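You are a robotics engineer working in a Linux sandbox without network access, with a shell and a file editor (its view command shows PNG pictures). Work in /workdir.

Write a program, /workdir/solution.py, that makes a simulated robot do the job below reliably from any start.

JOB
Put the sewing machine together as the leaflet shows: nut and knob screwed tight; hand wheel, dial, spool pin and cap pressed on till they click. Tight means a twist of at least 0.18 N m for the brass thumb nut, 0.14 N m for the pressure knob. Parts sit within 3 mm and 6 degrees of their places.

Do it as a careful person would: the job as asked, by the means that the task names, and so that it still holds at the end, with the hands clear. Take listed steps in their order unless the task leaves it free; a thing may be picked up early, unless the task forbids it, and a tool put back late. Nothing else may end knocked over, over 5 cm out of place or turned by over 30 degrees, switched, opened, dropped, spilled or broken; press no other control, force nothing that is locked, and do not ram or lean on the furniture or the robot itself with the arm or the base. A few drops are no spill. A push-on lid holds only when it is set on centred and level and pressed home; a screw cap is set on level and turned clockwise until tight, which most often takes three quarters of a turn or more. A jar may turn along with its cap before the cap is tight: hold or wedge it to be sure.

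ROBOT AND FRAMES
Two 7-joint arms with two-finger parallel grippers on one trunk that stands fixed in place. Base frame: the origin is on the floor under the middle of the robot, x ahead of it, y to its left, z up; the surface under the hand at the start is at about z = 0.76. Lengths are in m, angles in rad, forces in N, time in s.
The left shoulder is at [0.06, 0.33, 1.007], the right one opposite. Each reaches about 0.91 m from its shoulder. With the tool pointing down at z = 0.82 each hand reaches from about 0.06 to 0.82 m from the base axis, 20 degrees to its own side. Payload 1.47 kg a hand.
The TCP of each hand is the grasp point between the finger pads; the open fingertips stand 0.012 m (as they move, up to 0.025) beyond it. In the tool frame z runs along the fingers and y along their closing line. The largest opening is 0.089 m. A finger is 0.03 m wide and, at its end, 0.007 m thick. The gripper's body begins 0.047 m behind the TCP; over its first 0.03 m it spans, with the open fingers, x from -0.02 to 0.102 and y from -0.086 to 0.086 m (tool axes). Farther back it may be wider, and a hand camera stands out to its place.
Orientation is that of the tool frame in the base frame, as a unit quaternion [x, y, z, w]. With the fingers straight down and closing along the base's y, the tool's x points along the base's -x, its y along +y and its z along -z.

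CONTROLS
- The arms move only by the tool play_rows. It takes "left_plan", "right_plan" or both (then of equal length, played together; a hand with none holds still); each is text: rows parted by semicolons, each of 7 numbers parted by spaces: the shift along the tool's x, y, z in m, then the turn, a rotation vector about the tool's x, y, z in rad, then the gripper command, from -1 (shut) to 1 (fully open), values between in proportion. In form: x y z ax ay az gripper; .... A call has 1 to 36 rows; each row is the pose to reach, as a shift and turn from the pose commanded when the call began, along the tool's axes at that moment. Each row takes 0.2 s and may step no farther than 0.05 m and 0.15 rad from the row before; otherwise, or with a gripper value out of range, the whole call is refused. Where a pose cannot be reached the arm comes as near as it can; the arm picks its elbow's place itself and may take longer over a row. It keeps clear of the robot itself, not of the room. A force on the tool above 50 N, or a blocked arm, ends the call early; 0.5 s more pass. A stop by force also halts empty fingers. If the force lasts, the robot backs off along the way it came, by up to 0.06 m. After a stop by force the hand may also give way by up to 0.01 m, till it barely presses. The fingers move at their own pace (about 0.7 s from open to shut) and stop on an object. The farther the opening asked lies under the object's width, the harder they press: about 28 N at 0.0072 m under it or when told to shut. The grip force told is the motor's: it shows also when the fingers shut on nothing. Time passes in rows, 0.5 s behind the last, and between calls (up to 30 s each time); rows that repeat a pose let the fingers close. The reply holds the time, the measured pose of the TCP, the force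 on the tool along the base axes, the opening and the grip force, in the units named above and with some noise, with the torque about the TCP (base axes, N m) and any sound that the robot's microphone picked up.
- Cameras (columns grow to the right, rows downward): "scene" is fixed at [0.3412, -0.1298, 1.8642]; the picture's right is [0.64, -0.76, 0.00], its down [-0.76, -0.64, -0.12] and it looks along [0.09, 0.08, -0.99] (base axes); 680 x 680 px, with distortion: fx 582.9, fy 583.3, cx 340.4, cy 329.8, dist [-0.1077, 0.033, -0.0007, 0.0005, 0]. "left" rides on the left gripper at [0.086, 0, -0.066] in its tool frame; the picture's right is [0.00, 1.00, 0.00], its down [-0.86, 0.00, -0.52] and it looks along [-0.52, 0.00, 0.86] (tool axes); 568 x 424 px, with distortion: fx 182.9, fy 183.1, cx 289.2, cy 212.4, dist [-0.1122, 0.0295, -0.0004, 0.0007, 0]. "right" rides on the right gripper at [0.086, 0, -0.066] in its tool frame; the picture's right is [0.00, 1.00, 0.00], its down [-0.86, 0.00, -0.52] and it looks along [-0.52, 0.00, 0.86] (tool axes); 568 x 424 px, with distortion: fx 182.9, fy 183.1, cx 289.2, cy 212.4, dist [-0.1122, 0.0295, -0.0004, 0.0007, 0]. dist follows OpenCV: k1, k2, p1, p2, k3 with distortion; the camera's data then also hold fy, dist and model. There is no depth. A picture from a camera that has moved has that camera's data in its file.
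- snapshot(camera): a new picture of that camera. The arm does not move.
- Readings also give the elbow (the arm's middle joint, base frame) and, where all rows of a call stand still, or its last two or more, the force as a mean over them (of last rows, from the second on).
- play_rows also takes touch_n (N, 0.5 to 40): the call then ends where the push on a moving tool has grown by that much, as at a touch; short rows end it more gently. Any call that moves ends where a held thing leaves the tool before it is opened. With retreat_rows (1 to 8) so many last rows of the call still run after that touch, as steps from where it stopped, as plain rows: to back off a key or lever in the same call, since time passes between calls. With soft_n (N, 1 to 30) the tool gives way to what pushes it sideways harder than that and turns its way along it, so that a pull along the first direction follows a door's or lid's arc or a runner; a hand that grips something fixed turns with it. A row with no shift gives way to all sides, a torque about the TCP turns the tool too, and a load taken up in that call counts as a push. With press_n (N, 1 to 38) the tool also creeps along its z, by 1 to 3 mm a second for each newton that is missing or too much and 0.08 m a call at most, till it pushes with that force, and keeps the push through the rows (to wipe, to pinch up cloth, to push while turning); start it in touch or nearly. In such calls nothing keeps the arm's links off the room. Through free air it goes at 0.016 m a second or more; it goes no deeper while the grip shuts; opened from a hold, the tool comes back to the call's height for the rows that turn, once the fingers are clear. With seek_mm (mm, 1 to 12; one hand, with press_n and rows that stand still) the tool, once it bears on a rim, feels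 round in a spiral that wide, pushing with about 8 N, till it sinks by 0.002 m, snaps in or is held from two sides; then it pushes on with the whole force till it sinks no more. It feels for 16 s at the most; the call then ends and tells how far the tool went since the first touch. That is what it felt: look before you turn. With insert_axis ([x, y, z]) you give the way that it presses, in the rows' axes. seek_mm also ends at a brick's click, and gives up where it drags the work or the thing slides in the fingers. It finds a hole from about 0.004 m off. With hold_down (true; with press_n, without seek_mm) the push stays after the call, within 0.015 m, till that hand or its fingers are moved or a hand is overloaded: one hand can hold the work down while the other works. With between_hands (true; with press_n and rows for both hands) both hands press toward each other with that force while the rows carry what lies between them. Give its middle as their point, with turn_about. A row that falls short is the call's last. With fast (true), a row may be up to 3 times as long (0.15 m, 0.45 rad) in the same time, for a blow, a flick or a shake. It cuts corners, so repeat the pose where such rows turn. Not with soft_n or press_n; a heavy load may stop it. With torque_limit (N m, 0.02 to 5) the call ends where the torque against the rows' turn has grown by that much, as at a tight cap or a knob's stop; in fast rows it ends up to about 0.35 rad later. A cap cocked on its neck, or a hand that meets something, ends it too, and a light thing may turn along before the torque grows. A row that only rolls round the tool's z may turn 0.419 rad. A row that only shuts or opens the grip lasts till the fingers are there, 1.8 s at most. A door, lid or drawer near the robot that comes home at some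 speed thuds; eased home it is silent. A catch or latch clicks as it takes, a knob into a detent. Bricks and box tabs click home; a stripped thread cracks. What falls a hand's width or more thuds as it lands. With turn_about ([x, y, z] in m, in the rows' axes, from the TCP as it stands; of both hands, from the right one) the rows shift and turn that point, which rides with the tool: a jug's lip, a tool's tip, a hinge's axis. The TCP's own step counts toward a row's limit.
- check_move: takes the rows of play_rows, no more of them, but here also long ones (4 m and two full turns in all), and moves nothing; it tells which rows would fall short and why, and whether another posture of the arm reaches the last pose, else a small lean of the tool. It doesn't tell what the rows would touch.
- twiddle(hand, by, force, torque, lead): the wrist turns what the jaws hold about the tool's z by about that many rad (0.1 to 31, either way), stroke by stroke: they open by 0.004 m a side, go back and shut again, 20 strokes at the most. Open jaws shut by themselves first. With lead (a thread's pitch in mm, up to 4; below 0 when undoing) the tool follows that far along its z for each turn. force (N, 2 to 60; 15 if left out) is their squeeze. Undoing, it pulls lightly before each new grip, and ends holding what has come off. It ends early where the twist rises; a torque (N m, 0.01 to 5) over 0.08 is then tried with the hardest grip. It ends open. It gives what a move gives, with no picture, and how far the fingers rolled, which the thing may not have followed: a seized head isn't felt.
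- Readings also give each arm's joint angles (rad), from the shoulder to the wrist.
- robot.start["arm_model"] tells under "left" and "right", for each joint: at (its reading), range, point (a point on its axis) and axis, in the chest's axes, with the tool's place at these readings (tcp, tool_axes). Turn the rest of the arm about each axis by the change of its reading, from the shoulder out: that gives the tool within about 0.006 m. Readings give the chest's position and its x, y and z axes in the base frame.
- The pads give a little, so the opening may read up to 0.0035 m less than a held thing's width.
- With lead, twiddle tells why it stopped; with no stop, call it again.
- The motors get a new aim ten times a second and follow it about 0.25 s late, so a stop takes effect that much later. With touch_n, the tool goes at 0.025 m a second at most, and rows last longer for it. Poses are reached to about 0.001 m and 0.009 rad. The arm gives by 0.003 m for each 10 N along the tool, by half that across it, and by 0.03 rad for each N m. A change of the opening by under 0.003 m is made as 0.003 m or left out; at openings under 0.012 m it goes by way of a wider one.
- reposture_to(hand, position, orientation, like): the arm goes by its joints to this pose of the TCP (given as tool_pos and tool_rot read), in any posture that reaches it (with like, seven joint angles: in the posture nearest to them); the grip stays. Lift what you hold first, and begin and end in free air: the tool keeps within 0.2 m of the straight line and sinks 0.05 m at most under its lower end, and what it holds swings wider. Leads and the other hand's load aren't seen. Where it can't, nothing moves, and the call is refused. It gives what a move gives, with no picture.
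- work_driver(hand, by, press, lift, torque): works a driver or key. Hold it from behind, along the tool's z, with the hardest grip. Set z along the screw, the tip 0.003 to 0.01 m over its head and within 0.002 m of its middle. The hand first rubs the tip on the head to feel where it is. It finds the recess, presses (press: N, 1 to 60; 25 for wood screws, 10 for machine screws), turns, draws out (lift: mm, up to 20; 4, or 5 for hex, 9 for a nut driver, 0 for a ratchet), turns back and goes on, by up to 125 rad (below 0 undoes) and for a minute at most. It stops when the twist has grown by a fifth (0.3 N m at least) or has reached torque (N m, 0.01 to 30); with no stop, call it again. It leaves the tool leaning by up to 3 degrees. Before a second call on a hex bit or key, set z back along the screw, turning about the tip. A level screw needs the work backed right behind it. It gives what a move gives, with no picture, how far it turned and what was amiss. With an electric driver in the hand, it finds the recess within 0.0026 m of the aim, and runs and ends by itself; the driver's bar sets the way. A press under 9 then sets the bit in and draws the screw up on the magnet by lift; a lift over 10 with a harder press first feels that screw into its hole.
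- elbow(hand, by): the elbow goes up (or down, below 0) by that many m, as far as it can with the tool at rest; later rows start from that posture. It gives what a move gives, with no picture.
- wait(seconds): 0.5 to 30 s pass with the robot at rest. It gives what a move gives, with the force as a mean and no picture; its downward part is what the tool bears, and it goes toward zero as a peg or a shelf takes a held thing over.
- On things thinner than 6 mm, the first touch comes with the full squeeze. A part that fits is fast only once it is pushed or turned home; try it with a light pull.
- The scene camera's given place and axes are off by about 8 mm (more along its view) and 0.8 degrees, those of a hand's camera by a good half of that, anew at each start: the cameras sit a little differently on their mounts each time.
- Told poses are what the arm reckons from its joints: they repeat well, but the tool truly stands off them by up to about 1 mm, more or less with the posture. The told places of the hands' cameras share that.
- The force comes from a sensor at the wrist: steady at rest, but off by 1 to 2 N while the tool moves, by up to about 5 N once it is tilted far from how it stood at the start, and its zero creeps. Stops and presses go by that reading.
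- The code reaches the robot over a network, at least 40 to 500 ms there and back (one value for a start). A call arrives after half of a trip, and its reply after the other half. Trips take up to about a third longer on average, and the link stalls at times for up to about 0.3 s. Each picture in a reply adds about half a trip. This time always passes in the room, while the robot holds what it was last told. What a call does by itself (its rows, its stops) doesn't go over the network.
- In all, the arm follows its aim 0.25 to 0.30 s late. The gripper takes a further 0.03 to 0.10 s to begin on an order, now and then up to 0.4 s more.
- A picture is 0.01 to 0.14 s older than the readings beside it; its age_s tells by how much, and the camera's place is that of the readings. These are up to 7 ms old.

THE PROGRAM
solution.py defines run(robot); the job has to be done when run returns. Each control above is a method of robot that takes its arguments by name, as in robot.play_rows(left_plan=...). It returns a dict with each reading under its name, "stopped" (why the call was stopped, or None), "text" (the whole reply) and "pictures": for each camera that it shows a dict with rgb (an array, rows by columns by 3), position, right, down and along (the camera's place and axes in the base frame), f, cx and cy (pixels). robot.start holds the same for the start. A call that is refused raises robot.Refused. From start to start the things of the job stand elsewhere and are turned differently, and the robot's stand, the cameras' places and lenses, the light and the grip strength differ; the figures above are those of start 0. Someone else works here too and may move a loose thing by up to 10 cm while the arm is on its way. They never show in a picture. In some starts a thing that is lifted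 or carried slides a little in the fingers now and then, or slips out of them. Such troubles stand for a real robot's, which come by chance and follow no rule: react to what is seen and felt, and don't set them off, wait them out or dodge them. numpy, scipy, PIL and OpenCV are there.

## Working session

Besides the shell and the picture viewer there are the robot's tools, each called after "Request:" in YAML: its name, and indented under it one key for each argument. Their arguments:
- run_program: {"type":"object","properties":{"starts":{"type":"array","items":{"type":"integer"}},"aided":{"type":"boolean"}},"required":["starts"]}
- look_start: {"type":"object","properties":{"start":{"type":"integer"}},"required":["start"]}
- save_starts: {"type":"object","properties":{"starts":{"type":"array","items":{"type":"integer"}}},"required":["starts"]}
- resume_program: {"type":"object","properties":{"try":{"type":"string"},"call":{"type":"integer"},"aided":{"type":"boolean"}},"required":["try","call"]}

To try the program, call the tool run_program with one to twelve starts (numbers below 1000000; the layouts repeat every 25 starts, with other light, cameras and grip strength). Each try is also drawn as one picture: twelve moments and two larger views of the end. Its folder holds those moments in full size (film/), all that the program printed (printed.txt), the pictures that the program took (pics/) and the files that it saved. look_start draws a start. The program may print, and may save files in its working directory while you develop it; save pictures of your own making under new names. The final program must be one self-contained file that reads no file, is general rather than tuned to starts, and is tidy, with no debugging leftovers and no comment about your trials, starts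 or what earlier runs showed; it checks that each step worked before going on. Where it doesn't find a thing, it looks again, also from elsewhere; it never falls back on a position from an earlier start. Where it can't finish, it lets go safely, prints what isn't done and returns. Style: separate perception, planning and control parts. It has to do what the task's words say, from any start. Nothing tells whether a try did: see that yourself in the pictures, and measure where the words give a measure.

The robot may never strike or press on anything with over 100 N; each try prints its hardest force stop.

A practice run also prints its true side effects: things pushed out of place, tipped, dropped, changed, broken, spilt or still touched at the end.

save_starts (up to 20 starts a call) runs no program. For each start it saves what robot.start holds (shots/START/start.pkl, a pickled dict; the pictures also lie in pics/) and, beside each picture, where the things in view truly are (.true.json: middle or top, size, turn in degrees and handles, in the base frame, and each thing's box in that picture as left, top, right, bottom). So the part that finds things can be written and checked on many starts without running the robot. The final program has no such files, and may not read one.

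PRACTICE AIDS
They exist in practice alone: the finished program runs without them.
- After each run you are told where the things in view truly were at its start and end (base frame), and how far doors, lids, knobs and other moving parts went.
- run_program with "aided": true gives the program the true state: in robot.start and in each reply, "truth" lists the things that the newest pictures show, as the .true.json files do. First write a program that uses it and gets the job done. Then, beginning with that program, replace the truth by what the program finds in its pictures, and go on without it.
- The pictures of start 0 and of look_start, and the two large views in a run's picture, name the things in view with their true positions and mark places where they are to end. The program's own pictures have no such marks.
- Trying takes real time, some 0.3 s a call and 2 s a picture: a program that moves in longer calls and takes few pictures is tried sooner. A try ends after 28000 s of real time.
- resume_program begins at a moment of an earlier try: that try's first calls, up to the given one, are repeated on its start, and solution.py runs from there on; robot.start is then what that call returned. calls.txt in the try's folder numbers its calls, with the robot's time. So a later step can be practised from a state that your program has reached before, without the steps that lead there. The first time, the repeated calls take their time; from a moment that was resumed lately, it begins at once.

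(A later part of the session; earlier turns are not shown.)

```bash
cd /workdir/dev; cat p2_fit.py
```

```text
# =============================================================================
# 2. Perception
# =============================================================================

# Each paint: its hue as log(red/green) and log(blue/green), the spread of both, and the least
# and greatest brightness that it shows, all relative to the bed's cream top.
PAINTS = {
    "cream": (0.02, -0.02, 0.07, 0.09, 0.35, 1.8),
    "white": (-0.01, 0.07, 0.07, 0.08, 0.45, 2.2),
    "steel": (-0.02, 0.08, 0.11, 0.13, 0.28, 2.4),
    "black": (-0.03, 0.09, 0.12, 0.13, 0.0, 0.38),
    "hole": (0.05, 0.0, 0.3, 0.4, 0.0, 0.3),
    "wood": (0.27, -0.3, 0.1, 0.15, 0.25, 0.75),
    "brass": (0.22, -0.85, 0.12, 0.22, 0.25, 1.5),
    "teal": (-0.75, 0.08, 0.3, 0.1, 0.2, 1.0),
    "green": (-0.8, -0.57, 0.25, 0.15, 0.2, 0.8),
    "pink": (0.72, 0.38, 0.25, 0.15, 0.18, 1.2),
    "red": (1.15, -0.07, 0.35, 0.18, 0.2, 1.0),
}
DIRECTIONS = 8
SURE, LIKELY, PLAUSIBLE, FAINT = 0.68, 0.62, 0.56, 0.46


class Camera:
    """What is learnt about a camera: how it truly sits on its mount, how the frame in which its
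    poses are told lies in the common one, and the colour that it gives the bed."""

    def __init__(self):
        self.mount = np.eye(4)
        self.base = np.eye(4)
        self.white = None


class View:
    """One picture with its camera, and the solids that stood in its way."""

    def __init__(self, picture, camera, blockers=Solids()):
        axes = nearest_rotation(np.c_[picture["right"], picture["down"], picture["along"]])
        self.told = frame(picture["position"], axes)
        self.camera = camera
        self.blockers = blockers.at(camera.base @ self.told @ inverse(LENS))
        self.focal = np.array([picture["f"], picture.get("fy", picture["f"])])
        self.centre = np.array([picture["cx"], picture["cy"]])
        self.lens = np.array(picture.get("dist", np.zeros(5)), float)
        self.rgb = np.asarray(picture["rgb"])

    @property
    def pose(self):
        return self.camera.base @ self.told @ self.camera.mount

    @property
    def eye(self):
        return self.pose[:3, 3]

    def maps(self):
        """The smoothed picture and its slopes along columns and rows."""
        smooth = cv2.GaussianBlur(self.rgb.astype(np.float32), (0, 0), 0.6)
        return smooth, cv2.Scharr(smooth, -1, 1, 0) / 32, cv2.Scharr(smooth, -1, 0, 1) / 32

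    @functools.lru_cache(maxsize=8)
    def layers(self):
        """How well each pixel suits an edge of each direction, then each paint (0 to 1)."""
        smooth, slope_x, slope_y = self.maps()
        xx, xy, yy = (dot(a, b) for a, b in ((slope_x, slope_x), (slope_x, slope_y), (slope_y, slope_y)))
        brightness, layers = smooth.mean(-1), []
        for c, s, _ in (heading(math.pi * i / DIRECTIONS).tolist() for i in range(DIRECTIONS)):
            across = np.maximum(c * c * xx + 2 * c * s * xy + s * s * yy, 0)
            layers.append(edge_strength(np.sqrt(across), np.sqrt(np.abs(xx + yy - across)), brightness))
        white = self.camera.white
        if white is None:
            white = np.percentile(smooth[::4, ::4], 97, axis=(0, 1))
        tone = tones(smooth, white)
        return np.array(layers + [paint_match(tone, paint) for paint in PAINTS], np.float32)

    def window(self, spot, radius, grain):
        """The piece of the picture round a spot, with pixels no finer than the grain there."""
        scale = min(1.0, np.linalg.norm(spot - self.eye) / self.focal[0] / grain)
        box, size = self.project(spot + radius * grid(*[[-1, 1]] * 3)), np.array(self.rgb.shape[1::-1])
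        low = np.clip(box.min(0) - 4 / scale, 0, size - 40).astype(int)
        high = np.clip(box.max(0) + 4 / scale, low + 40, size).astype(int)
        piece = copy.copy(self)
        piece.rgb = cv2.resize(self.rgb[low[1]:high[1], low[0]:high[0]], None, fx=scale, fy=scale,
                               interpolation=cv2.INTER_AREA)
        piece.focal, piece.centre = self.focal * scale, (self.centre - low + 0.5) * scale - 0.5
        return piece

    def project(self, points):
        p = carry(inverse(self.pose), points)
        depth = np.maximum(p[..., 2], 0.2 * np.linalg.norm(p, axis=-1))
        x, y = p[..., 0] / depth, p[..., 1] / depth
        k1, k2, p1, p2, k3 = self.lens
        r = x * x + y * y
        radial = 1 + r * (k1 + r * (k2 + r * k3))
        return self.centre + self.focal * np.stack([x * radial + 2 * p1 * x * y + p2 * (r + 2 * x * x),
                                                    y * radial + 2 * p2 * x * y + p1 * (r + 2 * y * y)], -1)

    def inside(self, pixels, border=4):
        height, width = self.rgb.shape[:2]
        return ((pixels[..., 0] > border) & (pixels[..., 0] < width - 1 - border)
                & (pixels[..., 1] > border) & (pixels[..., 1] < height - 1 - border))

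    def sees(self, points, solids):
        return self.inside(self.project(points)) & ~(solids + self.blockers).hide(points, self.eye)


def tones(rgb, white):
    """Hue (two numbers) and brightness of colours, on a log scale relative to the white."""
    red, green, blue = np.moveaxis(np.log(rgb / np.float32(white) + np.float32(0.04)), -1, 0)
    return red - green, blue - green, np.maximum(np.maximum(red, green), blue)


def paint_match(tone, paint):
    red, blue, red_spread, blue_spread, darkest, brightest = PAINTS[paint]
    light = tone[2] - np.clip(tone[2], math.log(darkest + 0.04), math.log(brightest + 0.04))
    miss = ((tone[0] - red) / red_spread) ** 2 + ((tone[1] - blue) / blue_spread) ** 2 + (light / 0.15) ** 2
    return 1 / (1 + (miss / 4) ** 2)


def sample(image, pixels, method=cv2.INTER_LINEAR):
    grid = pixels.reshape(len(pixels), -1, 2).astype(np.float32)
    values = cv2.remap(image, grid, None, method, borderMode=cv2.BORDER_REPLICATE)
    return values.reshape(pixels.shape[:-1] + image.shape[2:])


def edge_strength(across, along, brightness):
    """How surely a slope across a line, against that along it, is an edge (0 to 1)."""
    power = np.maximum(across ** 2 - 1.5 * along ** 2, 0)
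    return power / (power + (1.6 + 0.022 * brightness) ** 2)


class Trace:
    """The edges of a shape that one view shows, and the picture's edges next to each sample."""

    def __init__(self, shape, pose, view, others, reach=None):
        self.view = view
        points, weight = shape.outline(carry(inverse(pose), view.eye))
        index = np.flatnonzero(weight > 0)
        self.index = index[view.sees(carry(pose, points[index]), shape.solids.at(pose) + others)]
        self.points = points[self.index]
        self.pixels = view.project(carry(pose, self.points))
        edges = shape.edges[self.index]
        run = view.project(carry(pose, self.points + edges[:, 3:6] * edges[:, 14:15])) - self.pixels
        self.weight = weight[self.index] * np.minimum(np.linalg.norm(run, axis=1), 3.0)
        self.tangent = unit(run)
        self.normal = self.tangent[:, ::-1] * [1, -1]
        if reach and len(self.index):
            self._probe(reach)

    def _probe(self, reach):
        offsets = np.arange(-reach - 0.5, reach + 0.6, 0.5)
        line = self.pixels[:, None] + offsets[:, None] * self.normal[:, None]
        spots = line[:, :, None] + np.array([-0.7, 0.7])[:, None] * self.tangent[:, None, None]
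        smooth, slope_x, slope_y = self.view.maps()
        gx, gy = (sample(slope, spots, cv2.INTER_CUBIC).mean(2) for slope in (slope_x, slope_y))
        nx, ny = self.normal.T[:, :, None, None]
        across = np.linalg.norm(gx * nx + gy * ny, axis=-1)
        along = np.linalg.norm(gx * ny - gy * nx, axis=-1)
        before, here, after = across[:, :-2], across[:, 1:-1], across[:, 2:]
        peak = (here >= before) & (here > after)
        self.offsets = offsets[1:-1] + peak * 0.25 * (before - after) / (before - 2 * here + after - 1e-6)
        dominance = here / (ndimage.maximum_filter1d(across, 11, axis=1)[:, 1:-1] + 1e-6)
        self.strength = (peak * np.minimum(1, 2.5 * dominance) ** 2
                         * edge_strength(across, along, sample(smooth, line).mean(-1))[:, 1:-1])

    def misses(self, pixels, spread):
        """For samples now at these pixels: the way to the likeliest edge, and its support."""
        gap = self.offsets - dot(pixels - self.pixels, self.normal)[:, None]
        support = self.strength * np.exp(-0.5 * (gap / spread) ** 2)
        best = support.argmax(1)[:, None]
        return np.take_along_axis(gap, best, 1)[:, 0], np.take_along_axis(support, best, 1)[:, 0]

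    def slopes(self, pose, with_mount=False):
        """Where the samples are, and how far each moves along its normal as the pose (and the
        camera's mount) is nudged."""
        points = carry(pose, self.points)
        moved = self.view.project(points[:, None] + np.r_[np.eye(3), [np.zeros(3)]] * 1e-5)
        push = dot(moved[:, :3] - moved[:, 3:], self.normal[:, None]) / 1e-5
        slopes = np.c_[push, np.cross(points - pose[:3, 3], push)]
        if with_mount:
            axes = self.view.pose[:3, :3]
            slopes = np.c_[slopes, -push @ axes, -np.cross(points - self.view.eye, push) @ axes]
        return moved[:, 3], slopes


def traces_of(shape, pose, views, others, reach):
    traces = (Trace(shape, pose, view, others, reach) for view in views)
    return [trace for trace in traces if len(trace.index) > 3]


EDGE_NOISE = 0.9


def slack(shift, turn_, axes=np.eye(3)):
    """The stiffness of a pose that may stray by so many millimetres along the axes, and so many
    degrees about them."""
    scaled = np.kron(np.eye(2), axes) / np.r_[np.broadcast_to(shift, 3) * MM, np.broadcast_to(turn_, 3) * DEG]
    return scaled @ scaled.T


MOUNT_SLACK = slack((5, 5, 9), 0.6)


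def fit_pose(shape, pose, views, stray, others=Solids(), spreads=(2.5, 1.2, 0.7), prior=None,
             camera=None):
    """The pose near the given one that lays the shape's edges on those of the pictures, straying
    little from the prior.  Where the views' camera is given, its mount is fitted as well."""
    prior = pose if prior is None else prior
    stiffness = linalg.block_diag(stray, MOUNT_SLACK) if camera else stray
    for spread in spreads:
        traces = traces_of(shape, pose, views, others, math.ceil(2.2 * spread + 0.5))
        for narrowing in (1.0, 0.85, 0.7):
            back = difference(prior, pose)
            if camera:
                back = np.r_[back, difference(np.eye(4), camera.mount)]
            matrix, pull = stiffness.copy(), stiffness @ back
            for trace in traces:
                pixels, slopes = trace.slopes(pose, bool(camera))
                gap, support = trace.misses(pixels, spread * narrowing)
                weight = trace.weight * support / EDGE_NOISE ** 2
                matrix += slopes.T @ (slopes * weight[:, None])
                pull += slopes.T @ (weight * gap)
            step = np.linalg.solve(matrix, pull)
            pose = nudged(pose, step[:6])
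            if camera:
                camera.mount = camera.mount @ nudged(np.eye(4), step[6:])
    return pose


def visible_skin(shape, pose, view, others, most=80):
    """Some of the skin samples that a view shows, their layers, and the pixels that each stands for."""
    eye = carry(inverse(pose), view.eye)
    sight = eye - shape.skin[:, :3]
    facing = dot(unit(sight), shape.skin[:, 3:6])
    index = np.flatnonzero(facing > 0.2)
    share = min(1, most / max(len(index), 1))
    index = index[np.arange(len(index)) * 0.618 % 1 <= share]
    index = index[view.sees(carry(pose, shape.skin[index, :3]), shape.solids.at(pose) + others)]
    area = facing[index] * shape.skin[index, 6] * view.focal[0] ** 2 / dot(sight[index], sight[index])
    layers = [DIRECTIONS + list(PAINTS).index(paint) for paint in shape.paints[index]]
    return shape.skin[index, :3], np.array(layers, int), area / share


def look_up(view, points, layers):
    """The values of those layers of the view at the points; 0.4, for no news, outside of it."""
    pixels = view.project(points)
    inside = view.inside(pixels, 0)
    pixels = (pixels * inside[..., None] + 0.5).astype(int)
    return np.where(inside, view.layers()[layers, pixels[..., 1], pixels[..., 0]], 0.4)


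SKIN_WEIGHT = 0.15


def sweep(shape, pose, shifts, views, others=Solids(), edges=True):
    """The evidence for the shape at the pose with each of the shifts."""
    evidence = np.zeros(len(shifts))
    for view in views:
        points, layers, weights = visible_skin(shape, pose, view, others, 60 if edges else 200)
        weights = weights * SKIN_WEIGHT
        if edges:
            trace = Trace(shape, pose, view, others)
            keep = slice(None, None, 1 + len(trace.points) // 90)
            angles = np.arctan2(trace.normal[keep, 1], trace.normal[keep, 0])
            points = np.r_[points, trace.points[keep]]
            layers = np.r_[layers, np.round(angles / math.pi * DIRECTIONS).astype(int) % DIRECTIONS]
            weights = np.r_[weights, trace.weight[keep] * keep.step]
        evidence += (look_up(view, carry(pose, points) + shifts[:, None], layers) - 0.4) @ weights
    return evidence


class Match:
    """How well the pictures bear out a shape at a pose."""

    def __init__(self, shape, pose, views, others=Solids()):
        self.pose = pose
        found = length = painted = area = 1e-9
        for trace in traces_of(shape, pose, views, others, 2):
            found += trace.weight @ trace.misses(trace.pixels, 0.7)[1]
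            length += trace.weight.sum()
            points, layers, areas = visible_skin(shape, pose, trace.view, others)
            painted += look_up(trace.view, carry(pose, points), layers) @ areas
            area += areas.sum()
        self.length = length
        self.edges, self.paint = found / (length + 1), painted / (area + 1)
        self.evidence = found - 0.4 * length + SKIN_WEIGHT * (painted - 0.4 * area)
        self.grade = 0.65 * (found + 10) / (length + 40) + 0.35 * self.paint


def find_kit(world, views):
    """Where the kit roughly lies, by the colours of the board, the bed and the racked arm."""
    arm = world.parts["machine arm"]
    shape = Shape(10).joined(world.board, np.eye(4)).joined(world.bed, np.eye(4)).joined(arm.shape, arm.rack)
    up = np.flatnonzero(shape.skin[:, 5] > 0.9)
    chosen = np.concatenate([np.random.default_rng(0).choice(up[shape.paints[up] == paint], count)
                             for paint, count in (("cream", 50), ("hole", 15), ("teal", 35), ("wood", 40))])
    points = shape.skin[chosen, :3]
    layers = np.array([DIRECTIONS + list(PAINTS).index(paint) for paint in shape.paints[chosen]])
    centre, yaw = np.array([0.52, 0, TABLE_HEIGHT + BOARD_THICKNESS]), 0.0
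    for reach, step, swing, pace in ((0.3, 0.02, 180, 10), (0.03, 0.005, 8, 2)):
        places = centre + grid(np.arange(-reach, reach + MM, step), np.arange(-reach, reach + MM, step), [0])
        yaws = yaw + np.arange(-swing, swing + 1, pace) * DEG
        scores = np.array([sum(look_up(view, places[:, None] + points @ turn(Z * angle).T, layers).mean(1)
                               for view in views) / len(views) for angle in yaws])
        best = np.unravel_index(scores.argmax(), scores.shape)
        yaw, centre = yaws[best[0]], places[best[1]]
    return frame(centre, turn(Z * yaw)), scores.max()


def measure_white(world, views):
    """The colour that a camera gives the bed's top."""
    top = world.bed.skin[(world.bed.paints == "cream") & (world.bed.skin[:, 5] > 0.9), :3]
    points = carry(world.kit, top)
    colours = [sample(view.maps()[0], view.project(points))[view.sees(points, world.solids())] for view in views]
    return np.percentile(np.concatenate(colours), 70, axis=0)


def fit_mount(shape, pose, views, spot, others):
    """Finds a shape in each of a hand's pictures by itself, then the camera's mount and the
    shape's pose on which they all agree at the spot."""
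    camera = views[0].camera
    shifts = grid(*[np.arange(-26, 27, 2) * MM] * 2, np.arange(-20, 21, 4) * MM)
    effects, misses = [], []
    for view in views:
        best = shifts[sweep(shape, pose, shifts, [view], others).argmax()]
        seen = carry(fit_pose(shape, shifted(pose, best), [view], slack(3, 1), others), spot)
        axes = view.pose[:3, :3]
        effects.append(np.c_[np.eye(3), -axes, -np.cross(axes.T, seen - view.eye).T])
        misses.append(seen - carry(pose, spot))
    effects, misses, trust = np.array(effects), np.array(misses), np.full(len(views), MM ** -2)
    for _ in range(8):
        matrix = linalg.block_diag(np.eye(3) / 0.01 ** 2, MOUNT_SLACK) + np.einsum("n,nki,nkj->ij", trust, effects, effects)
        step = np.linalg.solve(matrix, np.einsum("n,nki,nk->i", trust, effects, misses))
        trust = 1 / (MM ** 2 + np.sum(np.square(effects @ step - misses), 1) / 2)
    camera.mount = camera.mount @ nudged(np.eye(4), step[3:])
    return fit_pose(shape, shifted(pose, step[:3]), views, slack(5, (0.1, 0.1, 2)), others,
                    (3, 2, 1.2, 0.8), camera=camera)


def attitudes(part, upright):
    """The ways in which a part may lie: on its seat, or else leaning or fallen over."""
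    pace = np.clip(2.5 * MM / part.radius, 5 * DEG, 15 * DEG)
    sweep_ = 2 * math.pi / len(part.spins)
    yaws = [0.0] if part.round else np.arange(0, sweep_ - 0.01, pace if upright else 1.5 * pace)
    if upright:
        return [turn(Z * yaw) for yaw in yaws]
    if part.radius > 0.04:
        leans = [(12, 4), (180, 1)] if not part.round else [(90, 36), (180, 1)]
    elif part.round:
        leans = [(16, 6), (32, 10), (50, 14), (70, 16), (90, 20)] + [(125, 12), (155, 6), (180, 1)] * (not part.flips)
    else:
        leans = [(22, 6), (45, 8), (180, 1)]
    turns = [turn(heading(2 * math.pi * i / count) * lean * DEG) @ turn(Z * yaw)
             for lean, count in leans for i in range(count) for yaw in yaws]
    if not part.round and part.radius < 0.04:
        turns += [turn(Z * yaw) @ turn(side * math.pi / 2) for yaw in np.arange(0, 2 * math.pi, pace) for side in (X, Y)]
    return turns


def best_views(views, spot, solids, count):
    """The views that show a spot best: near ones, from different sides."""
    around = spot + 0.012 * np.array([X, Y, Z, -X, -Y])
    costs = np.array([math.log(np.linalg.norm(view.eye - spot)) + 3 * (1 - view.sees(around, solids).mean())
                      for view in views])
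    sides, chosen = unit([view.eye - spot for view in views]), []
    while len(chosen) < count and costs.min() < 0.6:
        chosen.append(views[costs.argmin()])
        costs += 0.6 * np.exp(-np.sum(np.square(sides - sides[costs.argmin()]), 1) / 0.15)
        costs[views.index(chosen[-1])] = np.inf
    return chosen


def settle(part, pose, views, others, stray=None, spreads=(2.0, 1.2, 0.7)):
    """Fits the part near a pose and tells how well it matches."""
    stray = slack(4, 8) if stray is None else stray
    return Match(part.shape, fit_pose(part.shape, pose, views, stray, others, spreads), views, others)


def upright(part, pose):
    """The pose after the part is set level about its middle."""
    axes = turn_between(pose[:3, 2], Z) @ pose[:3, :3]
    return frame(carry(pose, part.middle) - axes @ part.middle, axes)


def levelled(part, match, views, others):
    """A part that seems to stand nearly level is taken as level, if that fits about as well."""
    pose = match.pose @ part.flip if part.flips and match.pose[2, 2] < 0 else match.pose
    if angle_between(pose[:3, 2], Z) > 9 * DEG or part.radius > 0.07:
        return match
    level = settle(part, upright(part, pose), views, others, slack(3, (0.02, 0.02, 5)), (1.2, 0.7))
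    return level if level.evidence > match.evidence - 0.05 * match.length else match


def recognise(part, spot, floors, views, others, upright):
    """The best match of the part with its middle near the spot and its underside between the floors."""
    step = np.clip(part.radius / 11, 1.5 * MM, 5 * MM)
    pieces = [view.window(spot, part.radius + 8 * step, 0.7 * step) for view in views]
    shifts = grid(*[np.arange(-6, 7) * step] * 2, np.arange(0, np.ptp(floors) + 2 * MM, max(step, 3 * MM)))
    options = []
    for axes in attitudes(part, upright):
        pose = frame(np.r_[(spot - axes @ part.middle)[:2], min(floors) - (part.hull @ axes[2]).min()], axes)
        evidence = sweep(part.shape, pose, shifts, pieces, others)
        options.append((evidence.max(), shifted(pose, shifts[evidence.argmax()])))
    options.sort(key=lambda option: -option[0])
    rough = [fit_pose(part.shape, pose, pieces, slack(4, 8), others, (1.5, 1.0)) for _, pose in options[:4]]
    best = max((settle(part, pose, views, others) for pose in rough), key=lambda match: match.evidence)
    return levelled(part, best, views, others)


def follow_part(part, pose, views, others, reach=4.5 * MM):
    """The best match of a part that lies about as it did, up to the reach away."""
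    pieces = [view.window(carry(pose, part.middle), part.radius + 2 * reach, reach / 4) for view in views]
    shifts = grid(*[np.linspace(-reach, reach, 7)] * 3)
    start = shifted(pose, shifts[sweep(part.shape, pose, shifts, pieces, others).argmax()])
    return max((settle(part, guess, views, others) for guess in (pose, start)), key=lambda match: match.evidence)


def follow_load(part, tool, grip, view, others):
    """The best match of a held part, which may have sunk or swung between the fingers."""
    pose, pads = tool @ grip, carry(tool, Z * 0.015)
    stray = slack((0.3, 0.3, 3), 1e3) + slack((1e3, 0.3, 1e3), (0.7, 4, 0.7), tool[:3, :3])
    shifts = np.outer(np.arange(-4, 13, 1.5) * MM, -way_out(tool))
    swings = [frame(pads, turn(tool[:3, 1] * angle * DEG)) @ frame(-pads) @ pose for angle in range(-18, 19, 3)]
    evidence = np.array([sweep(part.shape, swing, shifts, [view], others) for swing in swings])
    best = np.unravel_index(evidence.argmax(), evidence.shape)
    kept, slid = (settle(part, guess, [view], others, stray) for guess in (pose, shifted(swings[best[0]], shifts[best[1]])))
    return slid if slid.grade > kept.grade + 0.05 and slid.evidence > kept.evidence else kept


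def follow_assembly(world, name, views, stray, others=Solids()):
    """The best match of the bed or a part, with all that is fitted to it, near its last pose."""
    shape, pose = world.assembly(name), world.pose(name)
    match = Match(shape, fit_pose(shape, pose, views, stray, others, (2.0, 1.2, 0.7)), views, others)
    if match.grade > LIKELY:
        return match
    shifts = grid(*[np.arange(-15, 16, 1.5) * MM] * 2, [0])
    turned = [pose @ frame(axes=turn(Z * angle * DEG)) for angle in range(-6, 7)]
    evidence = np.array([sweep(shape, guess, shifts, views, others) for guess in turned])
    best = np.unravel_index(evidence.argmax(), evidence.shape)
    pose = fit_pose(shape, shifted(turned[best[0]], shifts[best[1]]), views, stray, others)
    moved = Match(shape, pose, views, others)
    return moved if moved.grade > match.grade + 0.05 else match


def identify(world, part, spot, views, kinds=(True, False)):
    """The best match of a part that lies loose near the spot, upright (True) or not (False)."""
    others = world.solids(part.name).near(spot, 0.3)
    views = best_views(views, spot, others, 4)
    floors = world.floor(spot + grid(*[np.linspace(-1, 1, 7) * 0.8 * part.radius] * 2, [0]))
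    floors = floors[np.abs(floors - np.median(floors)) < 0.02] if part.radius < 0.04 else floors[floors < spot[2]]
    matches = [Match(part.shape, frame(spot), [])]
    for upright in kinds if views and len(floors) else ():
        match = recognise(part, spot, floors, views, others, upright)
        matches += [match] * bool(world.allows(part, match.pose))
        if matches[-1].grade > SURE:
            break
    return max(matches, key=lambda match: match.grade)


class Chart:
    """Pictures merged into one flat map of the table, to tell where a part is worth looking for."""

    CELL = 3 * MM

    def __init__(self, world, views, solids):
        xs, ys = np.arange(-0.24, 0.35, self.CELL), np.arange(-0.54, 0.54, self.CELL)
        places = carry(world.kit, grid(xs, ys, [0]))
        places[:, 2] = world.floor(places) + 10 * MM
        self.places = places.reshape(len(xs), len(ys), 3)
        coarse, colours, weights = self.places[1::3, 1::3], 0.0, 1e-3
        for view in views:
            seen = view.sees(coarse.reshape(-1, 3), solids).reshape(coarse.shape[:2])
            seen = cv2.resize(np.float32(seen), self.places.shape[1::-1]) > 0.9
            sight = self.places - view.eye
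            weight = (seen * sight[..., 2] ** 4 / dot(sight, sight) ** 5)[..., None]
            colours += weight * sample(view.maps()[0], view.project(self.places)) / view.camera.white
            weights += weight
        self.seen = weights[..., 0] > 20
        tone = np.array(tones(colours / weights, 1.0), np.float32)
        self.paints = {paint: paint_match(tone, paint) for paint in PAINTS}
        self.tone = tone / np.float32([0.2, 0.2, 0.45])[:, None, None]
        outside = np.maximum(np.abs(grid(xs, ys)) - [0.17, 0.34], 0).max(1)
        on_bed = places[:, 2] > world.kit[2, 3] + 0.025
        self.likely = (1 / (1 + (outside / 0.15) ** 2) - 0.3 * on_bed).reshape(self.seen.shape) * (xs > -0.21)[:, None]

    def _at(self, layers, offset):
        return np.roll(layers, tuple(-np.round(offset[:2] / self.CELL).astype(int)), (-2, -1))

    def _contrast(self, inside, outside, inner, outer):
        """For each pair of offsets and each place, how unlike the two are there (0 to 1)."""
        power = np.array([np.where(self._at(self.seen, b), np.square(self._at(inside, a) - self._at(outside, b)).sum(0), 0.7)
                          for a, b in zip(inner, outer)])
        return power / (1 + power)

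    def _small(self, part, match, rays):
        def blurred(layers):
            return ndimage.gaussian_filter(layers, 4 * MM / self.CELL, axes=(-2, -1))
        tone = blurred(self.tone)
        mottle = np.sqrt(np.maximum(blurred(np.square(self.tone)) - np.square(tone), 0).sum(0, keepdims=True))
        features = np.r_[tone, 1.5 * mottle]
        contrast = self._contrast(features, features, 0 * rays, (part.radius + 8 * MM) * rays)
        across = np.maximum(*np.split(contrast, 2)).min(0)
        return blurred(np.sqrt(across * contrast.mean(0)) * np.sqrt(blurred(match)))

    def _large(self, part, match, rays):
        half = np.ptp(part.hull, axis=0) / 2 * [1, 1, 0]
        rim = rays / np.abs(rays).max(1, keepdims=True)
        scores = []
        for yaw in np.arange(0, 180, 7.5) * DEG:
            inner, outer = ((rim * half + np.trunc(rim * 1.01) * step) @ turn(Z * yaw) for step in (-6 * MM, 6 * MM))
            contrast = np.exp(np.log(0.05 + self._contrast(self.tone, self.tone, inner, outer)).mean(0))
            scores.append(contrast * np.mean([self._at(match, offset) for offset in inner], 0))
        return np.max(scores, 0)

    def spots(self, part, known, count):
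        """The likeliest places of the part's middle, away from the known solids."""
        areas, paints = part.shape.skin[:, 6], part.shape.paints
        match = self.seen * np.max([self.paints[paint] for paint in set(paints)
                                    if areas[paints == paint].sum() > 0.25 * areas.sum()], 0)
        rays = np.array([heading(angle) for angle in np.arange(16) * math.pi / 8])
        score = (self._small if part.round or part.radius < 0.04 else self._large)(part, match, rays) * self.likely
        peaks = (score == ndimage.maximum_filter(score, round(1.6 * part.radius / self.CELL))) & (score > 0.1)
        spots, scores = self.places[peaks], score[peaks]
        scores[known.clearance(spots) < 4 * MM] = 0
        order = np.argsort(-scores)[:min(count, (scores > 0).sum())]
        return spots[order], scores[order]


def candidates(world, part, chart, views, kinds, count, least):
    """Matches of the part at so many of its likeliest spots, best first."""
    matches = []
    for spot in chart.spots(part, world.part_solids(part.name), count)[0]:
        matches.append(identify(world, part, spot, views, kinds))
        if matches[-1].grade > LIKELY:
            break
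    return sorted((match for match in matches if match.grade > least), key=lambda match: -match.grade)
```

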